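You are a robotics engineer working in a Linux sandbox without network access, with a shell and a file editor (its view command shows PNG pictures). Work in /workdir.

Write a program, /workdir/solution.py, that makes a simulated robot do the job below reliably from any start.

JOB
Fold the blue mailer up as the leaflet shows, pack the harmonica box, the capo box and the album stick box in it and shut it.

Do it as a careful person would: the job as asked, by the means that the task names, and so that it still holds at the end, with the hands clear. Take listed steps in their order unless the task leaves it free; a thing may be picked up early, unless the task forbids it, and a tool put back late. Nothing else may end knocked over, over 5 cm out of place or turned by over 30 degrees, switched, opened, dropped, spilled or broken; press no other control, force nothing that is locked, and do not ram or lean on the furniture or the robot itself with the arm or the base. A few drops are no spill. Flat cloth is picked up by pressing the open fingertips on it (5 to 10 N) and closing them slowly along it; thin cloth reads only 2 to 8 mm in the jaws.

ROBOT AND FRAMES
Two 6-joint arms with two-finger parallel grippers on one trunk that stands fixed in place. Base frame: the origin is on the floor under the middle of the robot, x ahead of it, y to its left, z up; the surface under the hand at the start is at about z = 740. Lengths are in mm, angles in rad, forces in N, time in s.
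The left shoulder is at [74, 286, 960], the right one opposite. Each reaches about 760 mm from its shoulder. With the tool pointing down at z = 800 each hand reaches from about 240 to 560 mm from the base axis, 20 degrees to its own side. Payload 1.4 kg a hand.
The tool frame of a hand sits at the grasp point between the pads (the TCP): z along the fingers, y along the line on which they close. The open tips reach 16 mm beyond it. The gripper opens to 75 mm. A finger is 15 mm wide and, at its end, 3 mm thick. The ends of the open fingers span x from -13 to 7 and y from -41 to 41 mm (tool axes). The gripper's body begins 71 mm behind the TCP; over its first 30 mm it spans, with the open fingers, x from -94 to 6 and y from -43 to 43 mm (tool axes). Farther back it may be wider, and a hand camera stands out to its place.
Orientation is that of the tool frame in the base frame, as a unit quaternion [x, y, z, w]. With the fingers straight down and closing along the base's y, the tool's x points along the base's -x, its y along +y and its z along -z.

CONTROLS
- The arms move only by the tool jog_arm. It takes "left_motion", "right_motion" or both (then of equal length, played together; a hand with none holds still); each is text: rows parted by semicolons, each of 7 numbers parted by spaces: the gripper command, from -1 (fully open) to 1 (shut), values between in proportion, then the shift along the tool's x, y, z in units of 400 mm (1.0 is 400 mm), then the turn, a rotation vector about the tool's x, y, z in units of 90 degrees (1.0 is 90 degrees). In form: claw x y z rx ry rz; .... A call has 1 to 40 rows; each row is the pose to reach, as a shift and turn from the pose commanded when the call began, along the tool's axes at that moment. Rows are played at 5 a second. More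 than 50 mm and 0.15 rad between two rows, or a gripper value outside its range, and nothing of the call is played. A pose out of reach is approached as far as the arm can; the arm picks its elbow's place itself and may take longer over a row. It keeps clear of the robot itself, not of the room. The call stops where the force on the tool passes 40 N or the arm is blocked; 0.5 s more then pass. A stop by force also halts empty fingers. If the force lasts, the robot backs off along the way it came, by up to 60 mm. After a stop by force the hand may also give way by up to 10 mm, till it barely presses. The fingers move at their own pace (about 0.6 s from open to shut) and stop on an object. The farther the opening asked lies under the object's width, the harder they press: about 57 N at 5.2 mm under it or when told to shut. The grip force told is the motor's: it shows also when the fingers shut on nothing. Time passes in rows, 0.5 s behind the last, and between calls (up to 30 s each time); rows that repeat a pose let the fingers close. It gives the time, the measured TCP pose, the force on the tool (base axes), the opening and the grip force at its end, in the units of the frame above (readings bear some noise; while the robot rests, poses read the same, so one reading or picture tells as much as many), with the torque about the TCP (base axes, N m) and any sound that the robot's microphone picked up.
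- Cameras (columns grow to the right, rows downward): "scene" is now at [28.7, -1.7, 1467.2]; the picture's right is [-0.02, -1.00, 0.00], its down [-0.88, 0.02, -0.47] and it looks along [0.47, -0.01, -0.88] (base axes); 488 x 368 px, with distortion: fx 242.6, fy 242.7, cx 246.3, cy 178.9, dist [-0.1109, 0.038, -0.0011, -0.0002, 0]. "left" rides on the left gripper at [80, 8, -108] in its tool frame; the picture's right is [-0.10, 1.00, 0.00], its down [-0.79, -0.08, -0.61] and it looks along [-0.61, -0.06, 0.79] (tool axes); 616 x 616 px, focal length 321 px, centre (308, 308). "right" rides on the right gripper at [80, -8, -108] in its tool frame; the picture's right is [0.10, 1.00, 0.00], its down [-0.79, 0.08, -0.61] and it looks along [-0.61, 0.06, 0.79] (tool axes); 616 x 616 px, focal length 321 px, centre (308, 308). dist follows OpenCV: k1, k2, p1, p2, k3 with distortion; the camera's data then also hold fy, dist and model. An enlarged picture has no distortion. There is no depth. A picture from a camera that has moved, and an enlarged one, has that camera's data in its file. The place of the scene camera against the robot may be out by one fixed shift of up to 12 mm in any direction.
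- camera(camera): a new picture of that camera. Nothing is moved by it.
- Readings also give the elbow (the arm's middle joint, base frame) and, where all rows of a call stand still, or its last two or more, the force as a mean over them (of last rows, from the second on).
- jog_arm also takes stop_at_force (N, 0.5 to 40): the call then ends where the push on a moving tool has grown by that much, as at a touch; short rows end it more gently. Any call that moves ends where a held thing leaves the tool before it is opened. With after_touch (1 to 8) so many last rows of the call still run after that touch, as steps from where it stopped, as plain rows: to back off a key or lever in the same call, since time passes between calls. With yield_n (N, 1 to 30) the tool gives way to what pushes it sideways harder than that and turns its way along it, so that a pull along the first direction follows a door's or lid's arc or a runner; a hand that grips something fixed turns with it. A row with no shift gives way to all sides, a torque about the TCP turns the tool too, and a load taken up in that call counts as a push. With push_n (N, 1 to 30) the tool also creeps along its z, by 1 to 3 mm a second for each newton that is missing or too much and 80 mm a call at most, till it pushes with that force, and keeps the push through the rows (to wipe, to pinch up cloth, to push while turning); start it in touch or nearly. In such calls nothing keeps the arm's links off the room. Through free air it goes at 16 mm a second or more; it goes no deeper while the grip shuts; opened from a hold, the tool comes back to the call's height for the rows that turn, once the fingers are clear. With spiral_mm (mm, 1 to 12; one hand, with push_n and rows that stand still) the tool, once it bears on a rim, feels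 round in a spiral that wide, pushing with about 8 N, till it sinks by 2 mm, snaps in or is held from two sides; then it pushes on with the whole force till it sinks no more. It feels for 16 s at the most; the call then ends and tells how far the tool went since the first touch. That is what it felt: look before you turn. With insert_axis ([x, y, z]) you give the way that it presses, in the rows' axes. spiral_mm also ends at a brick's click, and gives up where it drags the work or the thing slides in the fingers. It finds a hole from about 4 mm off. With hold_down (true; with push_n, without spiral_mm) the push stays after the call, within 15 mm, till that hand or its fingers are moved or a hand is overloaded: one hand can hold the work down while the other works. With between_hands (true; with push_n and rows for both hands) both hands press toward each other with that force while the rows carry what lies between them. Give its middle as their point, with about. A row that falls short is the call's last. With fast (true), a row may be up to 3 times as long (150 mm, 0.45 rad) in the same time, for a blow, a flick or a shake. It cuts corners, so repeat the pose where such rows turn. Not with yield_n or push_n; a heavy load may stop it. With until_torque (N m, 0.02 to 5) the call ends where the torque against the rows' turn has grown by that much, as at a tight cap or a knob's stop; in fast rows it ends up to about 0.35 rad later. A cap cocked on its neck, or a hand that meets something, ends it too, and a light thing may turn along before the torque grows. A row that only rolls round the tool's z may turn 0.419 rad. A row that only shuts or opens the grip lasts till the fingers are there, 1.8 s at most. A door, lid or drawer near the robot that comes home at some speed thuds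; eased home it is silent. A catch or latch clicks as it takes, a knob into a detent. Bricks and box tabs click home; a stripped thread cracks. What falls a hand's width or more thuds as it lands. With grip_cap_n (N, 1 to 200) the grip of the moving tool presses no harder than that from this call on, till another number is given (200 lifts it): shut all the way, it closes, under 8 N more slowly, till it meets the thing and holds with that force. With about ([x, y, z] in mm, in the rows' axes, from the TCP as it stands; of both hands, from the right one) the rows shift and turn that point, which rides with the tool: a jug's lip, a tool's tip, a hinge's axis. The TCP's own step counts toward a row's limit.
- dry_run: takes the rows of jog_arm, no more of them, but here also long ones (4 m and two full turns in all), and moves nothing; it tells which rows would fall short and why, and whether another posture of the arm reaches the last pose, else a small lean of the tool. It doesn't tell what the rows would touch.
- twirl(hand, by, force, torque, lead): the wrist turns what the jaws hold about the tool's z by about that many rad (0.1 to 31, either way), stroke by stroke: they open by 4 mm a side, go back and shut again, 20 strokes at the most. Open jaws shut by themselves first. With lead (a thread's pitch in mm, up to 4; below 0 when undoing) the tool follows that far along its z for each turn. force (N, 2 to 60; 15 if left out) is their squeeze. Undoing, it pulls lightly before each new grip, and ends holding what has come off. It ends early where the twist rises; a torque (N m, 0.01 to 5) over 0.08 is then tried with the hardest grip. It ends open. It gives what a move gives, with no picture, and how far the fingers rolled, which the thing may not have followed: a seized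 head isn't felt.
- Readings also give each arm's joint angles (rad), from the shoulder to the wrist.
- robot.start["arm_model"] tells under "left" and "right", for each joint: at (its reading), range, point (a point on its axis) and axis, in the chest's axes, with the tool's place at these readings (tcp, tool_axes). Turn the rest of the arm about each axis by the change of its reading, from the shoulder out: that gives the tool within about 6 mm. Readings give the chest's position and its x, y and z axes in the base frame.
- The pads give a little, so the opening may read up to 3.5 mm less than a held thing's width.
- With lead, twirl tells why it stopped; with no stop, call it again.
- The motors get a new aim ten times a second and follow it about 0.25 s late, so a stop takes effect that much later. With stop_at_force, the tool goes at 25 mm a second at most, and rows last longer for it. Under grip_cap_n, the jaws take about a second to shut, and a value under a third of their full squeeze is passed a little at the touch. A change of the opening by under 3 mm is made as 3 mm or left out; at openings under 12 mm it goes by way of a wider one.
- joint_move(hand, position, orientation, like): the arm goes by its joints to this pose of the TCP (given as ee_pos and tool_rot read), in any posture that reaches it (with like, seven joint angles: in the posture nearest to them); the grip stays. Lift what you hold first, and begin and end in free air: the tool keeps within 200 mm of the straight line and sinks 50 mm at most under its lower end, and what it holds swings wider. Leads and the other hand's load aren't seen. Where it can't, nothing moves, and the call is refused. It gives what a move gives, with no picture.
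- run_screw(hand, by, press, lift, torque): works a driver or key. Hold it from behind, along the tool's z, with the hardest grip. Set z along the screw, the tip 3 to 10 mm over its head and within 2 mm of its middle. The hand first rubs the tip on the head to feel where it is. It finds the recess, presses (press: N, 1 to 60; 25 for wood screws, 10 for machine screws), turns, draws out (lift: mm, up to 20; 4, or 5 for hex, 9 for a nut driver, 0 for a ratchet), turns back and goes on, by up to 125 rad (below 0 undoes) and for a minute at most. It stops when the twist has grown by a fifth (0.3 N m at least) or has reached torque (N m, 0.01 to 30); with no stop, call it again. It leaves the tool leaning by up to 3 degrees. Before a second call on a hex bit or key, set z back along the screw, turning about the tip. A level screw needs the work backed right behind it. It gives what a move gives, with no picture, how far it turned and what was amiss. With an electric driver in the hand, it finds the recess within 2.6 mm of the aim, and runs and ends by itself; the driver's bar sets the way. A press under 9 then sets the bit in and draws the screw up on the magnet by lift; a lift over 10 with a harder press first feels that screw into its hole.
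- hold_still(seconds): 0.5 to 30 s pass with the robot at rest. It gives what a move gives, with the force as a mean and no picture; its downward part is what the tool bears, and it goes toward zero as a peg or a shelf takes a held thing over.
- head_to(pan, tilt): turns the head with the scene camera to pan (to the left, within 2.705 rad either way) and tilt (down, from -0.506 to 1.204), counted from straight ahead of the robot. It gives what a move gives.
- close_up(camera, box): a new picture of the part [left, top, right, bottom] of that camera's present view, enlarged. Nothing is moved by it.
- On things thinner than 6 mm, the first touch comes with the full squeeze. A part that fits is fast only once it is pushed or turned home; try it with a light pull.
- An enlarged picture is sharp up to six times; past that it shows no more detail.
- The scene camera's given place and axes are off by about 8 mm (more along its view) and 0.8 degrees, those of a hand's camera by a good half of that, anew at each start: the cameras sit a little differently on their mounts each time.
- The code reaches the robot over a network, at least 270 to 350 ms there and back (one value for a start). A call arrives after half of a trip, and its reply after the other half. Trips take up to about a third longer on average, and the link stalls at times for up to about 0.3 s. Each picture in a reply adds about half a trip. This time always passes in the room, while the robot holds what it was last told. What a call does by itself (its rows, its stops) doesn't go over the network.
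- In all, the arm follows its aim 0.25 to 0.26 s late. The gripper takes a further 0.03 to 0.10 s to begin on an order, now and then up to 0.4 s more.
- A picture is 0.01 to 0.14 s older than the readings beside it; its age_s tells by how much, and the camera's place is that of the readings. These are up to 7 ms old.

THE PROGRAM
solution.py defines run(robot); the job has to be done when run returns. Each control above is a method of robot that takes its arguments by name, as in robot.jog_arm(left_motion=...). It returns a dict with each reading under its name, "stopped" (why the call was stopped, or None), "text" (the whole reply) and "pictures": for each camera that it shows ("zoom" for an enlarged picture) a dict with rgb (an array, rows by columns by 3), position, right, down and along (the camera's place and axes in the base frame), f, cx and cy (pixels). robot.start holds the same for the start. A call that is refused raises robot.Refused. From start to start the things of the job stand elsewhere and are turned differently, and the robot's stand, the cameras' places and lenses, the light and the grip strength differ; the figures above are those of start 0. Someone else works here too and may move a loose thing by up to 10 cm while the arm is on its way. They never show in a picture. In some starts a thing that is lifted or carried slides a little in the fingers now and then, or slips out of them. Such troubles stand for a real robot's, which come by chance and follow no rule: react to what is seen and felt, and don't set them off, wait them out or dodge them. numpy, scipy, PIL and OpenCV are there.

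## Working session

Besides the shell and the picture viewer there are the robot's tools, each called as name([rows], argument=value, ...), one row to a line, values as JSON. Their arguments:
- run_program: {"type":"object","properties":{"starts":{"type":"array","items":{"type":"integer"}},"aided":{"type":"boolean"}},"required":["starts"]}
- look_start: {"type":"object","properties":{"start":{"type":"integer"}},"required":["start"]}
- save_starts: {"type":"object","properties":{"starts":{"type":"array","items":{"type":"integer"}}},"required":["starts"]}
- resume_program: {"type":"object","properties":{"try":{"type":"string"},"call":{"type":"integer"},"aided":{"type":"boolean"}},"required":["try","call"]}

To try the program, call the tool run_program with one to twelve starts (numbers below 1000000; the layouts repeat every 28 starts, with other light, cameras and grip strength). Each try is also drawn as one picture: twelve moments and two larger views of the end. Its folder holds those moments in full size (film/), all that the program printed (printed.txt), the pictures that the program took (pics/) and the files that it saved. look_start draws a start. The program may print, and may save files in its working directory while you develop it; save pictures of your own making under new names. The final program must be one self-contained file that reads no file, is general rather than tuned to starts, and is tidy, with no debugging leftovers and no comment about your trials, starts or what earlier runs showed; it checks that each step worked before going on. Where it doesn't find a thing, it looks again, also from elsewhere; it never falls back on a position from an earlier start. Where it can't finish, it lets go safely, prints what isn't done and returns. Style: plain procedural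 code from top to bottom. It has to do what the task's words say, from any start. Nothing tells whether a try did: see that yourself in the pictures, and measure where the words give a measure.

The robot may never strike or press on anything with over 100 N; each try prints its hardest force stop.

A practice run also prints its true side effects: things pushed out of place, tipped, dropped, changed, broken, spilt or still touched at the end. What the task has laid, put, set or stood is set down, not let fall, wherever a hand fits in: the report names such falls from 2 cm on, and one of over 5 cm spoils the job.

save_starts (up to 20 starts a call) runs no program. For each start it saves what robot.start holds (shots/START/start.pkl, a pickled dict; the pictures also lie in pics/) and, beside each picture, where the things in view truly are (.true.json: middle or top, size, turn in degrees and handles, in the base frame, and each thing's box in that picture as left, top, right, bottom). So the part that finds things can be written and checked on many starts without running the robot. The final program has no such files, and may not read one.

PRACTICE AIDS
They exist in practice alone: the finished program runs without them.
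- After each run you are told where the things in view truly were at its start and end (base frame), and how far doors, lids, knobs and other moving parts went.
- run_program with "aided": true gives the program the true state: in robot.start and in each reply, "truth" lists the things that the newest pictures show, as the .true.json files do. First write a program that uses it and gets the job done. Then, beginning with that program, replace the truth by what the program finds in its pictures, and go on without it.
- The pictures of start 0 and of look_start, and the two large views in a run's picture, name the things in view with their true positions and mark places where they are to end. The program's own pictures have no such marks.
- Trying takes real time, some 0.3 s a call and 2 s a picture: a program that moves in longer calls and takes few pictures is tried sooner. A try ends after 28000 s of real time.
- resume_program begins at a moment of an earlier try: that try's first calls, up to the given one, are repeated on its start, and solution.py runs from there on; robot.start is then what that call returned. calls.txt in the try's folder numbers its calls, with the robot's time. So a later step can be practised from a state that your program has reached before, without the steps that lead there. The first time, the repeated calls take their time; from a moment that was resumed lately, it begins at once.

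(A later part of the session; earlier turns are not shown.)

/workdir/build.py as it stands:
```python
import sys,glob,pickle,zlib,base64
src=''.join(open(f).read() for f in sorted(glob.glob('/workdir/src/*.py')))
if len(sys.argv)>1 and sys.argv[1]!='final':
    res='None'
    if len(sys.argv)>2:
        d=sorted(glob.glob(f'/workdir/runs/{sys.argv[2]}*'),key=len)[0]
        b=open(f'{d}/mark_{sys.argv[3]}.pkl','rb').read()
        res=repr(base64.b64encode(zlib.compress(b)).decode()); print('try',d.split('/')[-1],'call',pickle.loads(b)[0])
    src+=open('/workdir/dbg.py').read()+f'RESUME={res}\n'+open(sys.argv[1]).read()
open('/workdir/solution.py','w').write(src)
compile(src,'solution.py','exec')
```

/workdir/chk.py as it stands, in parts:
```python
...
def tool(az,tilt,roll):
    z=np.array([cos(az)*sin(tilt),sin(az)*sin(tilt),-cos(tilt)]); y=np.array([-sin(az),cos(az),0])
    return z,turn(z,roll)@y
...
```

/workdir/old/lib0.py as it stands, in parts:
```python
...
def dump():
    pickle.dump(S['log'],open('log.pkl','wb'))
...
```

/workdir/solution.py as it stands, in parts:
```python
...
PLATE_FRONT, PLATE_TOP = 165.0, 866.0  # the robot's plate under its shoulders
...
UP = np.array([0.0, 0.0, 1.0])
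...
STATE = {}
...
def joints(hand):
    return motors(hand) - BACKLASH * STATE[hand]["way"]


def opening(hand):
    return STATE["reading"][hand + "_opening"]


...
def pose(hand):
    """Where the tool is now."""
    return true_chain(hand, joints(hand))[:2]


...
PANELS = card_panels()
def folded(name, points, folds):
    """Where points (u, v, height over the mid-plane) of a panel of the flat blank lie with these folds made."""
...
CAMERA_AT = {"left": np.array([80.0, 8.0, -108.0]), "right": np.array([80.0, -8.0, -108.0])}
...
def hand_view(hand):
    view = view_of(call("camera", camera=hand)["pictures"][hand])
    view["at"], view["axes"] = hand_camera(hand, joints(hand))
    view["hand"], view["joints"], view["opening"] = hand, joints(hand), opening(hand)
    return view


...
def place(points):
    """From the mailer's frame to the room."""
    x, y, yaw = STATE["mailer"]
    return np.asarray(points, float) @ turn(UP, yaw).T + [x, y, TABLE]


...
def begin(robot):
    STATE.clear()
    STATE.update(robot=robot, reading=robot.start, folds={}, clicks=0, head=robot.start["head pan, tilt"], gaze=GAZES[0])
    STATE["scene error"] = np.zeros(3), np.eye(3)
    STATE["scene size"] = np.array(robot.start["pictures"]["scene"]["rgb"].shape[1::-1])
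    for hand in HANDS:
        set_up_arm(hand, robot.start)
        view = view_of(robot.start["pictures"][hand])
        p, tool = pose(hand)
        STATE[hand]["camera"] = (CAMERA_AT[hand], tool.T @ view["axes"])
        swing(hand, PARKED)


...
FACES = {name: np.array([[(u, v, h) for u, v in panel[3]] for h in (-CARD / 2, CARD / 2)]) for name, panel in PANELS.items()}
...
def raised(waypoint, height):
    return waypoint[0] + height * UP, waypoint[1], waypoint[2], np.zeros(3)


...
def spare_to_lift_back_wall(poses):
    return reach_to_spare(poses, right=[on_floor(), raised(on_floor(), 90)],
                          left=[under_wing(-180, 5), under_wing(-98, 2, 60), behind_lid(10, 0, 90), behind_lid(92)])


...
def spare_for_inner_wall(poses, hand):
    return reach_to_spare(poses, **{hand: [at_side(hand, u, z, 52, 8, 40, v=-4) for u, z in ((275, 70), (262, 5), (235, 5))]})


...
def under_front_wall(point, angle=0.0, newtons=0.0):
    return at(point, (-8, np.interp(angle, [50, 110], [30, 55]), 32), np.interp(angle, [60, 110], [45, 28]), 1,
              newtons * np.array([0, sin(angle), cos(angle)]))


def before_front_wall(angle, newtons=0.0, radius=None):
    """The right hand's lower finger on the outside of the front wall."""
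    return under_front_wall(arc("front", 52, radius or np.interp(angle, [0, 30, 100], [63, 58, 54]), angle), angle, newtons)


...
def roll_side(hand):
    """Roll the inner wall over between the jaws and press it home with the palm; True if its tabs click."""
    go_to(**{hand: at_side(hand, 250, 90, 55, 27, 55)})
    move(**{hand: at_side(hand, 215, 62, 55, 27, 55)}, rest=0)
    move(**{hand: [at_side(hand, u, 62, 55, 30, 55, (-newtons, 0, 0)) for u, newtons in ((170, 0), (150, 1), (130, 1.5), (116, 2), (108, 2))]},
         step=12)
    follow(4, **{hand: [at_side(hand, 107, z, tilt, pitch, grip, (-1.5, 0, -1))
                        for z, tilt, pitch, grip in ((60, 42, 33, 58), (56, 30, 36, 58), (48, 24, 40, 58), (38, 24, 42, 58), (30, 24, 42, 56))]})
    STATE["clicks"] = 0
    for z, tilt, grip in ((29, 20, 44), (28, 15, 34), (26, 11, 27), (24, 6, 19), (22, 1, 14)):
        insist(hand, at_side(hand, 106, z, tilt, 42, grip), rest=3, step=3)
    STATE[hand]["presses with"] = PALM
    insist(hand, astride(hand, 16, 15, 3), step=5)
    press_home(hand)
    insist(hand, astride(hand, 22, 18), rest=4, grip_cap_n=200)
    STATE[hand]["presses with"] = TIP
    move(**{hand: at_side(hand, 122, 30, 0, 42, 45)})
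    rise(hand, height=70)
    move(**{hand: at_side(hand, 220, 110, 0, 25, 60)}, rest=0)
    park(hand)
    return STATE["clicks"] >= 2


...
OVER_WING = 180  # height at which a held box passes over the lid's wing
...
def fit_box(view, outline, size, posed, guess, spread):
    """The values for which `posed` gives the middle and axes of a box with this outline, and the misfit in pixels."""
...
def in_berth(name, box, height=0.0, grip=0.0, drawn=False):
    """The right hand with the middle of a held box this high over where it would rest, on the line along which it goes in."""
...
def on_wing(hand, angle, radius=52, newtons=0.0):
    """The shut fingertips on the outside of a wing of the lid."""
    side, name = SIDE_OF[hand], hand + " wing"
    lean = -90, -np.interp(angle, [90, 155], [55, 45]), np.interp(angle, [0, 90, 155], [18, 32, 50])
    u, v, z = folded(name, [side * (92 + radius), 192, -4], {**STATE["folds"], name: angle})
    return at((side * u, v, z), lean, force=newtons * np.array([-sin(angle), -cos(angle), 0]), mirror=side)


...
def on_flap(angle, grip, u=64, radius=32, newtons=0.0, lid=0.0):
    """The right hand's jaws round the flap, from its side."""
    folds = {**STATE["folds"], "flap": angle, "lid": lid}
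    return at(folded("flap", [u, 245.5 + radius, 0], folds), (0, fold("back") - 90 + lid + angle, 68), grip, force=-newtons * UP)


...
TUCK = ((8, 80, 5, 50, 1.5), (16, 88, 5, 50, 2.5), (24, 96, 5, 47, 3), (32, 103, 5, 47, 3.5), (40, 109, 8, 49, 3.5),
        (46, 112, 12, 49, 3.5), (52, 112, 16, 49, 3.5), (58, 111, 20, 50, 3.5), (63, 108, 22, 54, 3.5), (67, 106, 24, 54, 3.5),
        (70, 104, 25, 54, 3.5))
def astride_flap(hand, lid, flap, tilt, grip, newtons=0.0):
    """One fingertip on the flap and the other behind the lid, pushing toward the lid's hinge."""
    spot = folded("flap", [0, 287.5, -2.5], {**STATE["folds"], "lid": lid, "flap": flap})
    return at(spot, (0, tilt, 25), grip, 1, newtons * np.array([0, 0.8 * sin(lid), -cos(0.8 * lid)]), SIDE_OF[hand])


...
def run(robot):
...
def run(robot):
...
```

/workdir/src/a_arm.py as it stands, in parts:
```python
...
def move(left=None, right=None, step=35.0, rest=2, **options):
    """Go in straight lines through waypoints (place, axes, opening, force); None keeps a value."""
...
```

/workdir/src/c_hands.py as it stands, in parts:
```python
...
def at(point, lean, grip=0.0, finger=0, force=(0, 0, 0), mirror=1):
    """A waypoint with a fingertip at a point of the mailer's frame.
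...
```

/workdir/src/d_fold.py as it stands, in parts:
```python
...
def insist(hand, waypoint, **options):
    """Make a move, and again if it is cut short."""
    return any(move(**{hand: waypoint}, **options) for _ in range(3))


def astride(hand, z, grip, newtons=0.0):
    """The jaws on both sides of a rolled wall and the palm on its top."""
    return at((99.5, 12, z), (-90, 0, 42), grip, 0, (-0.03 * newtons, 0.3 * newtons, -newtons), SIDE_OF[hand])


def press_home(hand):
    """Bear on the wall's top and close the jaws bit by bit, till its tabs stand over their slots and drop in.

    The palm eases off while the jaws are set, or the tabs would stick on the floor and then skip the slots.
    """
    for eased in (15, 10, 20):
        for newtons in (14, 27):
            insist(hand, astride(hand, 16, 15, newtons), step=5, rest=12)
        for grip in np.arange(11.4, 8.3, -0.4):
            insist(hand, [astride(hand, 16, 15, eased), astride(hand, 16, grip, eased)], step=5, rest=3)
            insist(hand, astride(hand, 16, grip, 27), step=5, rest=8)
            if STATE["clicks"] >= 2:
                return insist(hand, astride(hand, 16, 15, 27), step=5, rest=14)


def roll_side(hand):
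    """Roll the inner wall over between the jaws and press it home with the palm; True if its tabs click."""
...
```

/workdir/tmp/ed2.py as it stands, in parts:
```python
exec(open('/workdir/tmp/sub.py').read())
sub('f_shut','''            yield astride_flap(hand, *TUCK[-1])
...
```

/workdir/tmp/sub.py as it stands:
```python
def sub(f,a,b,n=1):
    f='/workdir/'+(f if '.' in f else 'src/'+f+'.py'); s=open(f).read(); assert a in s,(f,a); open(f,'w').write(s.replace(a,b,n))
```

```bash
cd /workdir && python3 - <<'E'
exec(open('/workdir/tmp/sub.py').read())
sub('d_fold','''def astride(hand, z, grip, newtons=0.0):''','''def astride(hand, z, grip, newtons=0.0, tilt=0.0):''')
sub('d_fold','''    return at((99.5, 12, z), (-90, 0, 42), grip''','''    return at((99.5, 12, z), (-90, tilt, 42), grip''')
sub('d_fold','''                return insist(hand, astride(hand, 16, 15, 27), step=5, rest=14)
''','''                insist(hand, astride(hand, 16, 15, 27), step=5, rest=14)
                move(**{hand: [astride(hand, 16, 17, 30, tilt) for tilt in (3, -2, 3, 0)]}, step=5, rest=8)
                return
''')
sub('d_fold','''    The palm eases off while the jaws are set, or the tabs would stick on the floor and then skip the slots.
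''','''    The palm eases off while the jaws are set, or the tabs would stick on the floor and then skip the slots.
    Rocking it in the end works tight tabs all the way down.
''')
E
cat src/ab_card.py; sed -n 1,139p src/d_fold.py; sed -n 171,206p src/d_fold.py
```

```text
# ---------------------------------------------------------------- the mailer

CARD = 2.8


def card_panels():
    """Each panel's parent, a point on its crease, the way out from it and its outline on the flat blank."""
    panels = {
        "floor": (None, None, None, [(-103.3, -59), (103.3, -59), (103.3, 59), (-103.3, 59)]),
        "front": ("floor", (0, -59), (0, -1), [(-100.5, -131.8), (100.5, -131.8), (100.5, -59), (-100.5, -59)]),
        "back": ("floor", (0, 59), (0, 1), [(-100.5, 59), (100.5, 59), (100.5, 131.8), (-100.5, 131.8)]),
        "lid": ("back", (0, 131.8), (0, 1), [(-92.3, 131.8), (92.3, 131.8), (92.3, 245.5), (-92.3, 245.5)]),
        "flap": ("lid", (0, 245.5), (0, 1), [(-87.2, 245.5), (87.2, 245.5), (87.2, 289), (81, 304.5), (65, 310.9),
                                             (-65, 310.9), (-81, 304.5), (-87.2, 289)]),
    }
    for side, s in SIDE_OF.items():
        def mirrored(outline, t=1):
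            return [(s * u, t * v) for u, v in outline][::s * t]

        ear = [(100, 62), (151, 62), (154.4, 66), (154.4, 114.2), (130, 127.9), (100, 130)]
        wing = [(92.1, 133.5), (110, 137.8), (125.8, 146.5), (135.9, 155.2), (145.6, 166.6), (155, 181.6), (155, 215.7),
                (92.1, 238.4)]
        panels.update({
            side + " front ear": ("front", (s * 100, -95), (s, 0), mirrored(ear, -1)),
            side + " back ear": ("back", (s * 100, 95), (s, 0), mirrored(ear)),
            side + " outer": ("floor", (s * 103.3, 0), (s, 0),
                              mirrored([(103.3, -60.2), (176.4, -60.2), (176.4, 60.2), (103.3, 60.2)])),
            side + " top": (side + " outer", (s * 176.4, 0), (s, 0),
                            mirrored([(176.4, -56.3), (183.2, -56), (183.2, 56), (176.4, 56.3)])),
            side + " inner": (side + " top", (s * 183.2, 0), (s, 0),
                              mirrored([(183.2, -56), (253.3, -53), (253.3, 53), (183.2, 56)])),
            side + " wing": ("lid", (s * 92.1, 190), (s, 0), mirrored(wing)),
        })
    return panels


PANELS = card_panels()


def folded(name, points, folds):
    """Where points (u, v, height over the mid-plane) of a panel of the flat blank lie with these folds made."""
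    points = np.asarray(points, float)
    while name != "floor":
        parent, crease, out, _ = PANELS[name]
        crease = np.array([*crease, 0.0])
        points = (points - crease) @ turn([out[1], -out[0], 0], folds.get(name, 0.0)).T + crease
        name = parent
    return points + CARD / 2 * UP


# ---------------------------------------------------------------- first bends

# Panels that get a first bend, so that a finger fits under them: free edge, way out, camera side, span, roll.
FLIPS = {
    "front": ((75, -131.8), -90, 180, 70, 43),
    "left inner": ((-253.3, 0), 180, -90, 68, 46),
    "left wing": ((-155, 198), 180, -90, 61, 46),
    "right inner": ((253.3, 0), 0, -90, 68, 46),
}
SLIDE_SPOTS = np.array([(u, v, CARD) for u, v in (
    (-160, -35), (-160, 35), (-70, 0), (0, 0), (70, 0), (160, -35), (160, 0), (160, 35), (-70, 100), (70, 100), (135, 95),
    (-65, 200), (65, 200))])


def rolled(name, pitch, angle, grip=0.0, newtons=0.0, shift=0.0):
    """One fingertip on a flat panel near its crease and the other at its free edge, rolled up about the first."""
    edge, out, camera, span, _ = FLIPS[name]
    outward = np.array([cos(out), sin(out), 0])
    middle = [*edge, CARD] + outward * (shift - span) + (outward * cos(angle) + UP * sin(angle)) * span / 2
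    return at(middle, (camera, np.sign(sin(out - camera)) * angle, pitch), grip, force=-newtons * UP)


def ways_to_loosen(poses, name):
    """For each hand and pitch, what a first bend leaves to spare at these poses."""
    span, top = FLIPS[name][3:]
    return {(hand, pitch): reach_to_spare(poses, **{hand: [
        raised(rolled(name, pitch, 0, span), 60), rolled(name, pitch, 0, span, 20), rolled(name, pitch, top, span, 20)]})
        for pitch in (0, 10, 20, 30) for hand in HANDS}


def loosen(name, shift):
    """Pinch a flat panel between its free edge and its face and roll the hand, so that it keeps a bend.

    The hand aims `shift` mm outward; gives the shift that the jaws' opening then calls for.
    """
    spares = ways_to_loosen(STATE["mailer"][None], name)
    hand, pitch = max(spares, key=lambda way: min(spares[way][0], 25) - 0.3 * way[1])
    _, out, camera, span, top = FLIPS[name]
    wide, tight, inward = min(span + 10, OPEN), span - 15.0, np.sign(sin(out - camera))
    STATE[hand]["presses with"] = TIP + [0, inward * span / 2, 0]
    bear_down(20, 60, **{hand: rolled(name, pitch, -3.2, wide, 0, shift)})
    angle = np.clip(-inward * np.degrees(pose(hand)[1][2, 1]) - 0.4, -3.2, -1.2)
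    move(**{hand: rolled(name, pitch, angle, wide, 20, shift)}, rest=0)
    move(**{hand: (None, None, tight)}, rest=6, grip_cap_n=8)
    short = span - opening(hand)
    if short < 6:
        for angle in (20, top):
            move(**{hand: rolled(name, pitch, angle, tight, 20, shift)}, step=2)
            if opening(hand) < span - 12:
                break
        angle = max(angle - 31, 0)
        move(**{hand: rolled(name, pitch, angle, tight, 20, shift)}, step=4)
        STATE["folds"][name] = 14
    move(**{hand: rolled(name, pitch, angle, wide, 0, shift)}, rest=4, grip_cap_n=200)
    STATE[hand]["presses with"] = TIP
    rise(hand, height=60)
    park(hand)
    return np.clip(shift + (2.5 if short > 9 else -0.7), -1, 4)


# ---------------------------------------------------------------- front and back walls

def under_wing(u, z, angle=0.0):
    """The left hand's lower finger under the lid's left wing, with the back wall at this angle."""
    push = (0.5, 0, min(angle, 30) / 20) if angle else (0, 0, 0)
    return swung(at((u, 199, z), (-90, 60, 12), 40, 1, push), "back", angle)


def behind_lid(angle, newtons=0.0, out=0.0):
    """The left hand's shut fingertips on the outside of the lid, with the back wall at this angle.

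    They go down toward the lid's crease as the ears begin to rub, or the lid would bend instead.
    """
    normal = np.array([0, -sin(angle), cos(angle)])
    lean = -90, np.interp(angle, [95, 150], [55, 45]), np.interp(angle, [55, 85, 150], [15, 0, -20])
    spot = arc("back", np.interp(angle, [60, 120], [-82, -45]) - out, np.interp(angle, [100, 135], [135, 90]), angle)
    return at(spot - 5 * normal, lean, force=newtons * normal)


def beside_lid(angle, grip=0.0):
    return at(arc("back", -185, 135, angle) + [0, 0, 25], (-90, 38, 12), grip, 1)


def on_floor():
    return at((35, 0, CARD), (225, -48, 0), force=-15 * UP)


def on_outer_wall():
    return at((148, -40, CARD), (-75, -42, 12), force=-20 * UP)


def spare_to_lift_back_wall(poses):
    return reach_to_spare(poses, right=[on_floor(), raised(on_floor(), 90)],
                          left=[under_wing(-180, 5), under_wing(-98, 2, 60), behind_lid(10, 0, 90), behind_lid(92)])


def lift_back_wall(top):
    """Lift the lid by its left wing and push on from behind, till the back wall keeps half its bend."""
    go_to(left=beside_lid(12, 40))
    bear_down(15, right=on_floor())
    if fold("back") < 15:
        feel_table("left", under_wing(-178, 7))
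        move(left=[under_wing(-172, 5), under_wing(-122, 5)], step=12)
        follow(2, left=[under_wing(np.interp(angle, [8, 24], [-116, -98]), 2, angle) for angle in np.linspace(8, 60, 7)])
        call("hold_still", seconds=3)
        move(left=[raised(under_wing(u, 2, angle), 0) for u, angle in ((-105, 45), (-115, 30), (-125, 22), (-195, 22))])
        STATE["folds"].update({"back": 24, "left wing": 23})
        look("back")
    if fold("back") > 15:
        push_back_wall(top, 3)
    rise("right", height=50)
    park(*HANDS)


def push_back_wall(top, seconds):
    """Come in behind the lid from the left, push the back wall to this angle and let it spring back."""
    start, rest = fold("back"), 0.66 * top - 9
    low = max(start - 14, 6)
    move(left=[behind_lid(low, 0, 90), behind_lid(low)], step=15)
    for most, angles in ((3, np.arange(start, min(top, 130) - 5, 12)), (3 + 6 * (top > 130), [*np.arange(132, top - 2, 6), top, top])):
        follow(most, left=[behind_lid(angle, np.interp(angle, [start, start + 25, 120, 150], [0.5, 1.5, 2, 5])) for angle in angles])
    call("hold_still", seconds=seconds)
    move(left=[*(behind_lid(angle, (angle - rest) / 30) for angle in np.linspace(top - 15, rest, 4)),
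               behind_lid(rest - 14), behind_lid(rest - 14, 0, 90), beside_lid(rest - 8)], step=15)
    STATE["folds"]["back"] = rest


def spare_for_back_wall(poses):
    return reach_to_spare(poses, right=[on_outer_wall()], left=[
        beside_lid(38), behind_lid(32, 0, 90), behind_lid(32), behind_lid(100), behind_lid(150, 5), behind_lid(76, 0, 90)])


def raise_back_wall(top):
    """Fold the back wall far over, so that it springs back to upright."""
    go_to(left=beside_lid(fold("back") - 8))
    bear_down(20, 70, right=on_outer_wall())
    push_back_wall(top, 8)
def under_front_wall(point, angle=0.0, newtons=0.0):
    return at(point, (-8, np.interp(angle, [50, 110], [30, 55]), 32), np.interp(angle, [60, 110], [45, 28]), 1,
              newtons * np.array([0, sin(angle), cos(angle)]))


def before_front_wall(angle, newtons=0.0, radius=None):
    """The right hand's lower finger on the outside of the front wall."""
    return under_front_wall(arc("front", 52, radius or np.interp(angle, [0, 30, 100], [63, 58, 54]), angle), angle, newtons)


def spare_for_front_wall(poses):
    left = [at(point, (180, 0, 28)) for point in ((-110, -50, 130), (-45, 18, CARD))]
    right = [at((72, -140, 100), (0, 10, 32), 45, 1), under_front_wall((52, -140, 5)), before_front_wall(76, 0, 98), before_front_wall(140)]
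    return reach_to_spare(poses, left=left, right=right)


def raise_front_wall(top):
    """With the left hand holding the floor down, fold the front wall far over."""
    lean, start = (180, -1, 28), fold("front")
    go_to(left=at((-110, -50, 130), lean))
    move(left=[at((-45, -25, 100), lean), at((-45, -25 if start < 35 else 0, 28), lean)], rest=0)
    bear_down(22, 24, left=at((-45, 18, CARD), lean))
    go_to(right=at((72, -140, 100), (0, 10, 32), 45, 1))
    if start < 35:
        feel_table("right", under_front_wall((52, -140, 7)))
        move(right=[under_front_wall((52, v, 8)) for v in (-136, -122)], step=8)
    else:
        move(right=[before_front_wall(start - 20, 0, 100), before_front_wall(start - 20)], step=15)
    angles = np.r_[np.arange(max(start - 2, 12), top - 4, 12), top, top]
    follow(right=[before_front_wall(angle, min((angle - start + 14) / 14, 4)) for angle in angles])
    call("hold_still", seconds=8)
    move(right=[before_front_wall(125, 2), before_front_wall(110, 1), before_front_wall(90), before_front_wall(76),
                before_front_wall(76, 0, 98), at((150, -100, 100), (0, 10, 40)), at((220, -80, 100), (0, 10, 40))])
    move(left=[at(point, lean) for point in ((-45, 18, CARD), (-45, 0, 50), (-60, -20, 110), (-170, -50, 130))])
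    park(*HANDS)
    STATE["folds"]["front"] = 82
```

```bash
cd /workdir && python3 build.py final && python3 - <<'E'
import ast,re
src=open('solution.py').read(); t=ast.parse(src)
names=[n.id for n in ast.walk(t) if isinstance(n,ast.Name) and isinstance(n.ctx,ast.Load)]
for n in t.body:
    ds=[]
    if isinstance(n,(ast.FunctionDef,ast.ClassDef)): ds=[n.name]
    elif isinstance(n,ast.Assign): ds=[x.id for x in ast.walk(n) if isinstance(x,ast.Name) and isinstance(x.ctx,ast.Store)]
    elif isinstance(n,(ast.Import,ast.ImportFrom)): ds=[a.asname or a.name for a in n.names]
    for d in ds:
        if d not in names: print('unused',d)
for f in ast.walk(t):
    if isinstance(f,ast.FunctionDef):
        ld={x.id for x in ast.walk(f) if isinstance(x,ast.Name) and isinstance(x.ctx,ast.Load)}
        st={x.id for x in ast.walk(f) if isinstance(x,ast.Name) and isinstance(x.ctx,ast.Store)}|{a.arg for a in f.args.args}
        u=st-ld-{'_'}
        if u: print(f.name,'unused local',u)
keys=set(re.findall(r'STATE(?:\[|\.get\(|\.pop\()"([^"]+)"',src)); print(keys)
print(len(src.splitlines()),max(map(len,src.splitlines())),sum(len(l)>130 for l in src.splitlines()))
print(re.findall(r'"hand"|"joints"\]|"opening"\]',src))
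E
```

```text
begin unused local {'p'}
{'clicks', 'folds', 'scene', 'holder', 'reading', 'scene error', 'head', 'gaze', 'robot', 'mailer', 'set down at', 'edge', 'behind', 'tones', 'packing', 'right', 'scene size'}
2244 145 16
['"hand"', '"joints"]', '"opening"]', '"joints"]']
```

```bash
cd /workdir && awk '/MARK lside/,/MARK packed/' runs/072_start43/out.txt | grep -v STOP | grep -A9 "sight_box album" | cut -c1-190 | head -24; grep -l "left the tool" runs/072_*/out.txt | while read f; do awk '/MARK lside/,/MARK packed/' $f | grep -v STOP | grep -c "left the tool\|thud"; done | tr '\n' ' '; grep -h "heard" runs/072_*/out.txt | sed 's/.*heard//' | sort | uniq -c; awk 'length>130 {print FILENAME":"FNR": "$0}' src/*.py
```

```text
[712] == sight_box album stick t=1599
[718]   end sight_box    bw=89 rbe=90 rfe=90 riw=90 row=90 rwt=89
[718] sighted [244.5 221.8  15. ] 30.5 harm [ 1 35 11] y-0 t0 | capo [-39 -15  11] y1 t0 | albu [242 222  16] y31 t0
[718] == pick_box [ 0  0 15] t=1611
[725]   end pick_box  False  rbe=90 riw=90 row=90 rwt=89
[727] look q=0.2 (372,52,-30) err [ 1. -1.  0.] lid=-1+2
[727] == unpacked t=1634
[728]   end unpacked  ['album stick']  lfe=90 liw=88 low=90 lwt=91
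[729] == sight_box album stick t=1634
[735]   end sight_box    bw=89 rbe=90 rfe=90 riw=90 row=90 rwt=89
[735] sighted [291.9 139.   15. ] 31.6 harm [ 1 35 11] y-0 t0 | capo [-39 -15  11] y1 t0 | albu [290 140  16] y33 t0
[735] == pick_box [ 0  0 15] t=1646
[741]   end pick_box  True  bw=89 rbe=90 rfe=90 riw=90 row=90 rwt=89
[741] == place_box album stick t=1660
[743] look q=0.0 (372,51,-30) err [ 1.1 -1.4  0.4] lid=-1+2
[745] held [-0.7  9.8 15. ] -> [ 2.4 10.1 16. ] op 38.8 harm [ 1 34 11] y-0 t0 | capo [-39 -15  11] y1 t0 | albu [ 54 -10 118] y-0 t4
[754]   end place_box    bw=89 fw=89 rbe=90 rfe=90 riw=90 row=90 rwt=89
[754] placed harm [ 0 36 11] y-0 t0 | capo [-39 -14  11] y2 t0 | albu [ 41 -12  11] y-0 t0
0 0 0 0 0 0 0 0 0 0 0 0      24 : click, click
src/cc_plan.py:39:     gaps = [np.hypot(np.maximum(balls[..., 0] - PLATE_FRONT + 0.6 * push, 0), np.maximum(balls[..., 2] - PLATE_TOP + 2 * push, 0)) - 22]
src/cc_plan.py:52:     gaps = [np.linalg.norm([np.maximum(np.abs(u) - half, 0), v - 59, np.maximum(z - top, 0)], axis=0) for half, top in ((90, 253), (155, 170))]
src/cc_plan.py:68:     points = np.vstack([folded(name, np.linspace(FACES[name][0], np.roll(FACES[name][0], -1, 0), 3).reshape(-1, 3), STATE["folds"])
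src/d_fold.py:122:     for most, angles in ((3, np.arange(start, min(top, 130) - 5, 12)), (3 + 6 * (top > 130), [*np.arange(132, top - 2, 6), top, top])):
src/d_fold.py:123:         follow(most, left=[behind_lid(angle, np.interp(angle, [start, start + 25, 120, 150], [0.5, 1.5, 2, 5])) for angle in angles])
src/d_fold.py:183:     right = [at((72, -140, 100), (0, 10, 32), 45, 1), under_front_wall((52, -140, 5)), before_front_wall(76, 0, 98), before_front_wall(140)]
src/d_fold.py:371:     move(**{hand: [at_side(hand, u, 62, 55, 30, 55, (-newtons, 0, 0)) for u, newtons in ((170, 0), (150, 1), (130, 1.5), (116, 2), (108, 2))]},
src/d_fold.py:374:                         for z, tilt, pitch, grip in ((60, 42, 33, 58), (56, 30, 36, 58), (48, 24, 40, 58), (38, 24, 42, 58), (30, 24, 42, 56))]})
src/e_pack.py:61:                 values, misfit = fit_box(view, outline, size, posed, np.array([x, y, angle + 90 * (sides[0] < sides[1])]), np.full(3, 50.0))
src/e_pack.py:88:     spares = [room_of_arm("right", *map(np.array, zip(*(on_box(box, way, height)[:2] for way in ways))), 60, -2) for height in (0, 70)]
src/e_pack.py:149:     middle = place([np.interp(height, [110, OVER_WING], [u, 175]), v - np.clip(height - 10, 0, 70) * max(sin(tilt), 0), rests + height])
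src/e_pack.py:182:         insist("right", [in_berth(name, box, 8 + askew), in_berth(name, box), (None, None, None, -3 * UP)], step=4, rest=4, grip_cap_n=9)
src/f_shut.py:36:     return reach_to_spare(poses, **{hand: [raised(on_wing(hand, 10, 110), 30), *(on_wing(hand, angle) for angle in (-22, 90, 155))]})
src/f_shut.py:62:     return reach_to_spare(poses, right=[on_flap(0, 40, 135, 45), on_flap(0, 40), on_flap(55, 0), on_flap(112, 0), on_flap(60, 25, 140, 55)])
src/f_shut.py:102:     return reach_to_spare(poses, **{hand: [raised(astride_flap(hand, 0, 60, 5, 50), 40), astride_flap(hand, *TUCK[-1]), on_lid(hand, 93)]})
src/g_main.py:15:     needs["back"] = lambda poses: np.minimum(spare_to_lift_back_wall(poses), np.maximum(*(spare_for_inner_wall(poses, h) for h in HANDS)))
```

```bash
cd /workdir && python3 - <<'E'
import ast,subprocess
exec(open('/workdir/tmp/sub.py').read())
sub('b_see','''    view["hand"], view["joints"], view["opening"] = hand, joints(hand), opening(hand)
    return view''','''    return dict(view, joints=joints(hand))''')
sub('b_see','''        p, tool = pose(hand)
        STATE[hand]["camera"] = (CAMERA_AT[hand], tool.T @ view["axes"])''','''        STATE[hand]["camera"] = (CAMERA_AT[hand], pose(hand)[1].T @ view["axes"])''')
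subprocess.run('python3 build.py final',shell=True); before=ast.dump(ast.parse(open('solution.py').read()))
def w(f,a,b,col):
    sub(f,a+' '+b,a+'\n'+' '*col+b)
w('cc_plan','gaps = [np.hypot(np.maximum(balls[..., 0] - PLATE_FRONT + 0.6 * push, 0),','np.maximum(balls[..., 2]',21)
w('cc_plan','np.maximum(z - top, 0)], axis=0)','for half, top in',12)
sub('cc_plan','''    points = np.vstack([folded(name, np.linspace(FACES[name][0], np.roll(FACES[name][0], -1, 0), 3).reshape(-1, 3), STATE["folds"])
                        for name in PANELS])''','''    points = np.vstack([folded(name, np.linspace(FACES[name][0], np.roll(FACES[name][0], -1, 0), 3).reshape(-1, 3),
                               STATE["folds"]) for name in PANELS])''')
w('d_fold','for most, angles in ((3, np.arange(start, min(top, 130) - 5, 12)),','(3 + 6 * (top > 130)',25)
w('d_fold','[0.5, 1.5, 2, 5]))','for angle in angles])',27)
w('d_fold','under_front_wall((52, -140, 5)),','before_front_wall(76, 0, 98), before_front_wall(140)]',13)
sub('d_fold','''(-newtons, 0, 0)) for u, newtons in ((170, 0), (150, 1), (130, 1.5), (116, 2), (108, 2))]},
         step=12)''','''(-newtons, 0, 0))
                   for u, newtons in ((170, 0), (150, 1), (130, 1.5), (116, 2), (108, 2))]}, step=12)''')
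sub('d_fold','''(-1.5, 0, -1))
                        for z, tilt, pitch, grip in ((60, 42, 33, 58), (56''','''(-1.5, 0, -1)) for z, tilt, pitch, grip in (
        (60, 42, 33, 58), (56''')
w('e_pack','values, misfit = fit_box(view, outline, size, posed,','np.array([x, y, angle',41)
w('e_pack','for way in ways))), 60, -2)','for height in (0, 70)]',14)
w('e_pack','middle = place([np.interp(height, [110, OVER_WING], [u, 175]),','v - np.clip(height',20)
w('e_pack','in_berth(name, box), (None, None, None, -3 * UP)],','step=4, rest=4, grip_cap_n=9)',15)
w('f_shut','**{hand: [raised(on_wing(hand, 10, 110), 30),','*(on_wing(hand, angle)',43)
w('f_shut','on_flap(0, 40), on_flap(55, 0),','on_flap(112, 0), on_flap(60',40)
w('f_shut','**{hand: [raised(astride_flap(hand, 0, 60, 5, 50), 40),','astride_flap(hand, *TUCK[-1]), on_lid',43)
w('g_main','np.minimum(spare_to_lift_back_wall(poses),','np.maximum(*(spare_for_inner_wall(poses, h)',45)
subprocess.run('python3 build.py final',shell=True); src=open('solution.py').read()
print(before==ast.dump(ast.parse(src)), max(map(len,src.splitlines())), 'open(' in src, 'truth' in src)
E
grep -n "#" solution.py | grep -v -- "-----" | cut -c1-150; cp -r src old/src074; cp solution.py old/final074.py
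```

```text
True 130 False False
16:PLATE_FRONT, PLATE_TOP = 165.0, 866.0  # the robot's plate under its shoulders
25:STIFFNESS = np.array([80.0, 80.0, 80.0, 12.0, 12.0, 12.0])  # N m per rad
26:SAG = np.array([0.0, 1.0, 2.1, 7.3, 14.0, 2.0]) / 1000  # rad per N m, beyond the readings
27:PLAY = np.array([7, 22, 13, 12, 12, 11]) / 1000  # rad by which friction holds each joint back
28:BACKLASH = np.array([2.9, 1.3, 0.4, 0.3, 0.3, 1.1]) / 1000  # rad
144:    arms = 1.2 * (p + tool @ [-35, 0, -110] - points)  # kg mm about each joint
440:# Free edges of the flat blank's right half, as runs of (u, v) with the card on their left.
454:GRAIN, CORNER, CELLS = 4.0, np.array([-100.0, -800.0]), (300, 400)  # the grid on which the table is mapped
455:GAZES = ((0.0, 0.0), (-0.35, 0.0), (0.35, -0.12))  # rad of pan and tilt by which the head is turned in a search
678:    # tip place in the mailer's frame, lean outward and inward from the shoulder, roll
877:    # Next to bright wood, shaded card looks smaller than it is; the red alone tells how they mix at an edge.
983:CREEP = 1.12  # how much farther sliding fingertips go than the card under them
1278:# Panels that get a first bend, so that a finger fits under them: free edge, way out, camera side, span, roll.
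1669:# Where each box comes down (u, v), the tilt that keeps the hand off the lid and the front wall there,
1670:# and how far it is then drawn to the left, out of the way of the lid's wing.
1674:BOARD = 7  # about how high over the table the boxes lie
1675:GENTLE = 25  # N with which a box is gripped
1676:OVER_WING = 180  # height at which a held box passes over the lid's wing
1842:    # A box that hangs askew meets the floor with one end, and swings level in the eased grip.
1867:HALF_SHUT = 48  # lid angle up to which the flap can still be led behind the front wall
1868:TUCKED = 70  # lid angle from which a lid that stays has its flap inside
1948:# The way in which the flap is tucked in: lid angle, flap angle, the hand's tilt, its opening and its push.
```

run_program(starts=[112,115,117,118,124,137,138,141,142,148,151,154])

```text
start 112: the program ran to its end; ended at 1755 s after 801 calls; force stops 1, the hardest at 40 N; side effects: none; picture: runs/074_start112/film.png
truly, at the start (base frame, mm): blue mailer middle [405.0, 129.0, 741.0], turned -77.0 degrees; harmonica box middle [435.0, -346.0, 756.0], turned 162.0 degrees; blue mailer inside top [409.0, 130.0, 743.0], turned -77.0 degrees; capo box middle [457.0, -277.0, 756.0], turned 162.0 degrees; album stick box middle [479.0, -209.0, 756.0], turned 162.0 degrees; blue mailer front wall middle [312.0, 107.0, 741.0], turned to 0.0 degrees (shut 90.0, open 0.0); blue mailer right front ear middle [342.0, -15.0, 741.0], turned to -0.0 degrees (shut 90.0, open 0.0); blue mailer right outer wall middle [437.0, -7.0, 741.0], turned to -0.0 degrees (shut 90.0, open 0.0); blue mailer left front ear middle [284.0, 231.0, 741.0], turned to -0.0 degrees (shut 90.0, open 0.0); blue mailer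 right wall top middle [446.0, -46.0, 741.0], turned to 0.0 degrees (shut 90.0, open 0.0); blue mailer back wall middle [498.0, 151.0, 741.0], turned to -0.0 degrees (shut 90.0, open 0.0); blue mailer left outer wall middle [373.0, 265.0, 741.0], turned to -0.0 degrees (shut 90.0, open 0.0); blue mailer right back ear middle [525.0, 28.0, 741.0], turned to 0.0 degrees (shut 90.0, open 0.0); blue mailer right inner wall middle [455.0, -84.0, 741.0], turned to 0.0 degrees (shut 90.0, open 0.0); blue mailer left wall top middle [364.0, 304.0, 741.0], turned to 0.0 degrees (shut 90.0, open 0.0); blue mailer left back ear middle [468.0, 274.0, 741.0], turned to 0.0 degrees (shut 90.0, open 0.0)
truly, at the end (base frame, mm): blue mailer middle [430.0, 210.0, 741.0], turned -89.0 degrees; harmonica box middle [467.0, 215.0, 751.0], turned -89.0 degrees; capo box middle [417.0, 253.0, 751.0], turned -88.0 degrees; album stick box middle [421.0, 172.0, 751.0], turned -89.0 degrees; blue mailer left wall top middle [428.0, 310.0, 815.0], turned to 89.5 degrees (shut 90.0, open 0.0); blue mailer left front ear middle [395.0, 309.0, 777.0], turned to 89.5 degrees (shut 90.0, open 0.0); blue mailer left outer wall middle [428.0, 313.0, 778.0], turned to 89.6 degrees (shut 90.0, open 0.0); blue mailer left lid wing middle [430.0, 300.0, 785.0], turned to 93.0 degrees (shut 90.0, open 0.0); blue mailer left inner wall middle [428.0, 306.0, 779.0], turned to 89.9 degrees (shut 90.0, open 0.0); blue mailer front wall middle [370.0, 209.0, 778.0], turned to 89.3 degrees (shut 90.0, open 0.0); blue mailer lid middle [430.0, 210.0, 812.0], turned to 91.3 degrees (shut 90.0, open 0.0); blue mailer tuck flap middle [373.0, 209.0, 777.0], turned to 88.4 degrees (shut 90.0, open 0.0); purple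 mini plug middle [542.0, 607.0, 754.0], turned 90.0 degrees; red mini plug middle [542.0, 639.0, 754.0], turned 90.0 degrees; order board middle [457.0, -277.0, 744.0], turned 162.0 degrees; green mini plug middle [542.0, 671.0, 754.0], turned 90.0 degrees
truly, parts that move: blue mailer front wall turns from 90 (shut) to 0 (open) degrees: 0 at the start, 0 to 137.7 on the way, 89.3 at the end; blue mailer right front ear turns from 90 (shut) to 0 (open) degrees: -0 at the start, -5.7 to 147.4 on the way, 89.5 at the end; blue mailer right outer wall turns from 90 (shut) to 0 (open) degrees: -0 at the start, -0 to 90.4 on the way, 89.6 at the end; blue mailer left front ear turns from 90 (shut) to 0 (open) degrees: -0 at the start, -5.7 to 150.7 on the way, 89.5 at the end; blue mailer right wall top turns from 90 (shut) to 0 (open) degrees: 0 at the start, -2.2 to 90.5 on the way, 89.5 at the end; blue mailer back wall turns from 90 (shut) to 0 (open) degrees: -0 at the start, -0.4 to 148.2 on the way, 91 at the end; blue mailer left outer wall turns from 90 (shut) to 0 (open) degrees: -0 at the start, -0.4 to 90.4 on the way, 89.6 at the end; blue mailer right back ear turns from 90 (shut) to 0 (open) degrees: 0 at the start, -27.8 to 145.4 on the way, 89.5 at the end
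The mailer is folded, packed and shut.

start 115: the program ran to its end; ended at 1824 s after 808 calls; force stops 0; side effects: none; picture: runs/074_start115/film.png
truly, at the start (base frame, mm): blue mailer middle [303.0, 217.0, 741.0], turned -84.0 degrees; harmonica box middle [395.0, -142.0, 756.0], turned -33.0 degrees; blue mailer inside top [307.0, 218.0, 743.0], turned -84.0 degrees; capo box middle [356.0, -202.0, 756.0], turned -33.0 degrees; album stick box middle [317.0, -262.0, 756.0], turned -33.0 degrees; order board middle [356.0, -202.0, 744.0], turned -33.0 degrees; blue mailer right outer wall middle [319.0, 78.0, 741.0], turned to -0.0 degrees (shut 90.0, open 0.0); blue mailer right inner wall middle [328.0, 0.0, 741.0], turned to 0.0 degrees (shut 90.0, open 0.0); blue mailer right wall top middle [324.0, 39.0, 741.0], turned to 0.0 degrees (shut 90.0, open 0.0); blue mailer right front ear middle [224.0, 81.0, 741.0], turned to -0.0 degrees (shut 90.0, open 0.0); blue mailer right back ear middle [411.0, 102.0, 741.0], turned to 0.0 degrees (shut 90.0, open 0.0); blue mailer front wall middle [209.0, 207.0, 741.0], turned to 0.0 degrees (shut 90.0, open 0.0); blue mailer back wall middle [398.0, 228.0, 741.0], turned to -0.0 degrees (shut 90.0, open 0.0); blue mailer right lid wing middle [505.0, 120.0, 741.0], turned to 0.0 degrees (shut 90.0, open 0.0); blue mailer lid middle [492.0, 239.0, 741.0], turned to -0.0 degrees (shut 90.0, open 0.0); blue mailer left outer wall middle [287.0, 357.0, 741.0], turned to -0.0 degrees (shut 90.0, open 0.0)
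truly, at the end (base frame, mm): blue mailer middle [533.0, 171.0, 741.0], turned -126.0 degrees; harmonica box middle [559.0, 151.0, 751.0], turned 56.0 degrees; blue mailer inside top [537.0, 169.0, 743.0], turned -126.0 degrees; capo box middle [388.0, 75.0, 748.0], turned 59.0 degrees; album stick box middle [317.0, -262.0, 756.0], turned -33.0 degrees; purple mini plug middle [442.0, 707.0, 754.0], turned 90.0 degrees; red mini plug middle [442.0, 739.0, 754.0], turned 90.0 degrees; order board middle [356.0, -202.0, 744.0], turned -33.0 degrees; blue mailer front wall middle [485.0, 206.0, 778.0], turned to 89.4 degrees (shut 90.0, open 0.0); blue mailer left wall top middle [592.0, 253.0, 815.0], turned to 89.9 degrees (shut 90.0, open 0.0); blue mailer tuck flap middle [564.0, 149.0, 961.0], turned to 1.1 degrees (shut 90.0, open 0.0); blue mailer left outer wall middle [594.0, 255.0, 778.0], turned to 89.6 degrees (shut 90.0, open 0.0); blue mailer left inner wall middle [590.0, 250.0, 779.0], turned to 89.6 degrees (shut 90.0, open 0.0); purple mini lead middle [595.0, 707.0, 751.0]
truly, parts that move: blue mailer right outer wall turns from 90 (shut) to 0 (open) degrees: -0 at the start, -0.1 to 90.5 on the way, 89.6 at the end; blue mailer right inner wall turns from 90 (shut) to 0 (open) degrees: 0 at the start, 0 to 123.9 on the way, 91.2 at the end; blue mailer right wall top turns from 90 (shut) to 0 (open) degrees: 0 at the start, -3.2 to 88.9 on the way, 88.3 at the end; blue mailer right front ear turns from 90 (shut) to 0 (open) degrees: -0 at the start, -5.7 to 149.9 on the way, 89.5 at the end; blue mailer right back ear turns from 90 (shut) to 0 (open) degrees: 0 at the start, -18.7 to 143.7 on the way, 89.5 at the end; blue mailer front wall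 turns from 90 (shut) to 0 (open) degrees: 0 at the start, 0 to 137.7 on the way, 89.4 at the end; blue mailer back wall turns from 90 (shut) to 0 (open) degrees: -0 at the start, -0 to 144.4 on the way, 90.2 at the end; blue mailer right lid wing turns from 90 (shut) to 0 (open) degrees: 0 at the start, -1.5 to 1.2 on the way, -1.2 at the end
Stopped: a place is out of the right hand's reach. Not done: packing the boxes, folding the lid's wings, shutting the lid.

start 117: the program ran to its end; ended at 1315 s after 580 calls; force stops 0; side effects: none; picture: runs/074_start117/film.png
truly, at the start (base frame, mm): blue mailer middle [313.0, 104.0, 741.0], turned -122.0 degrees; harmonica box middle [246.0, -402.0, 756.0], turned 124.0 degrees; blue mailer inside top [316.0, 102.0, 743.0], turned -122.0 degrees; capo box middle [306.0, -362.0, 756.0], turned 124.0 degrees; album stick box middle [366.0, -322.0, 756.0], turned 124.0 degrees; blue mailer right outer wall middle [239.0, -15.0, 741.0], turned to -0.0 degrees (shut 90.0, open 0.0); blue mailer right wall top middle [218.0, -49.0, 741.0], turned to 0.0 degrees (shut 90.0, open 0.0); blue mailer right back ear middle [326.0, -53.0, 741.0], turned to 0.0 degrees (shut 90.0, open 0.0); blue mailer right inner wall middle [197.0, -83.0, 741.0], turned to 0.0 degrees (shut 90.0, open 0.0); blue mailer right front ear middle [166.0, 46.0, 741.0], turned to -0.0 degrees (shut 90.0, open 0.0); blue mailer back wall middle [394.0, 53.0, 741.0], turned to -0.0 degrees (shut 90.0, open 0.0); blue mailer right lid wing middle [411.0, -97.0, 741.0], turned to 0.0 degrees (shut 90.0, open 0.0); blue mailer front wall middle [232.0, 154.0, 741.0], turned to 0.0 degrees (shut 90.0, open 0.0); order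 board middle [306.0, -362.0, 744.0], turned 124.0 degrees; blue mailer lid middle [474.0, 4.0, 741.0], turned to -0.0 degrees (shut 90.0, open 0.0); blue mailer left back ear middle [459.0, 162.0, 741.0], turned to 0.0 degrees (shut 90.0, open 0.0)
truly, at the end (base frame, mm): blue mailer middle [323.0, 243.0, 747.0], turned -64.0 degrees; harmonica box middle [246.0, -402.0, 756.0], turned 124.0 degrees; blue mailer inside top [327.0, 245.0, 748.0], turned -64.0 degrees; capo box middle [306.0, -362.0, 756.0], turned 124.0 degrees; album stick box middle [366.0, -322.0, 756.0], turned 124.0 degrees; blue mailer left inner wall middle [228.0, 439.0, 757.0], turned to 17.4 degrees (shut 90.0, open 0.0); blue mailer left wall top middle [244.0, 405.0, 747.0], turned to -0.8 degrees (shut 90.0, open 0.0); blue mailer left outer wall middle [262.0, 369.0, 747.0], turned to 0.1 degrees (shut 90.0, open 0.0); blue mailer left back ear middle [352.0, 398.0, 742.0], turned to 0.0 degrees (shut 90.0, open 0.0); order board middle [306.0, -362.0, 744.0], turned 124.0 degrees; blue mailer left lid wing middle [443.0, 429.0, 758.0], turned to 36.5 degrees (shut 90.0, open 0.0); purple mini plug middle [442.0, 557.0, 754.0], turned 90.0 degrees; blue mailer left front ear middle [186.0, 317.0, 767.0], turned to -0.0 degrees (shut 90.0, open 0.0); red mini plug middle [442.0, 589.0, 754.0], turned 90.0 degrees; green mini plug middle [442.0, 621.0, 754.0], turned 90.0 degrees; blue mailer back wall middle [409.0, 285.0, 742.0], turned to 5.1 degrees (shut 90.0, open 0.0)
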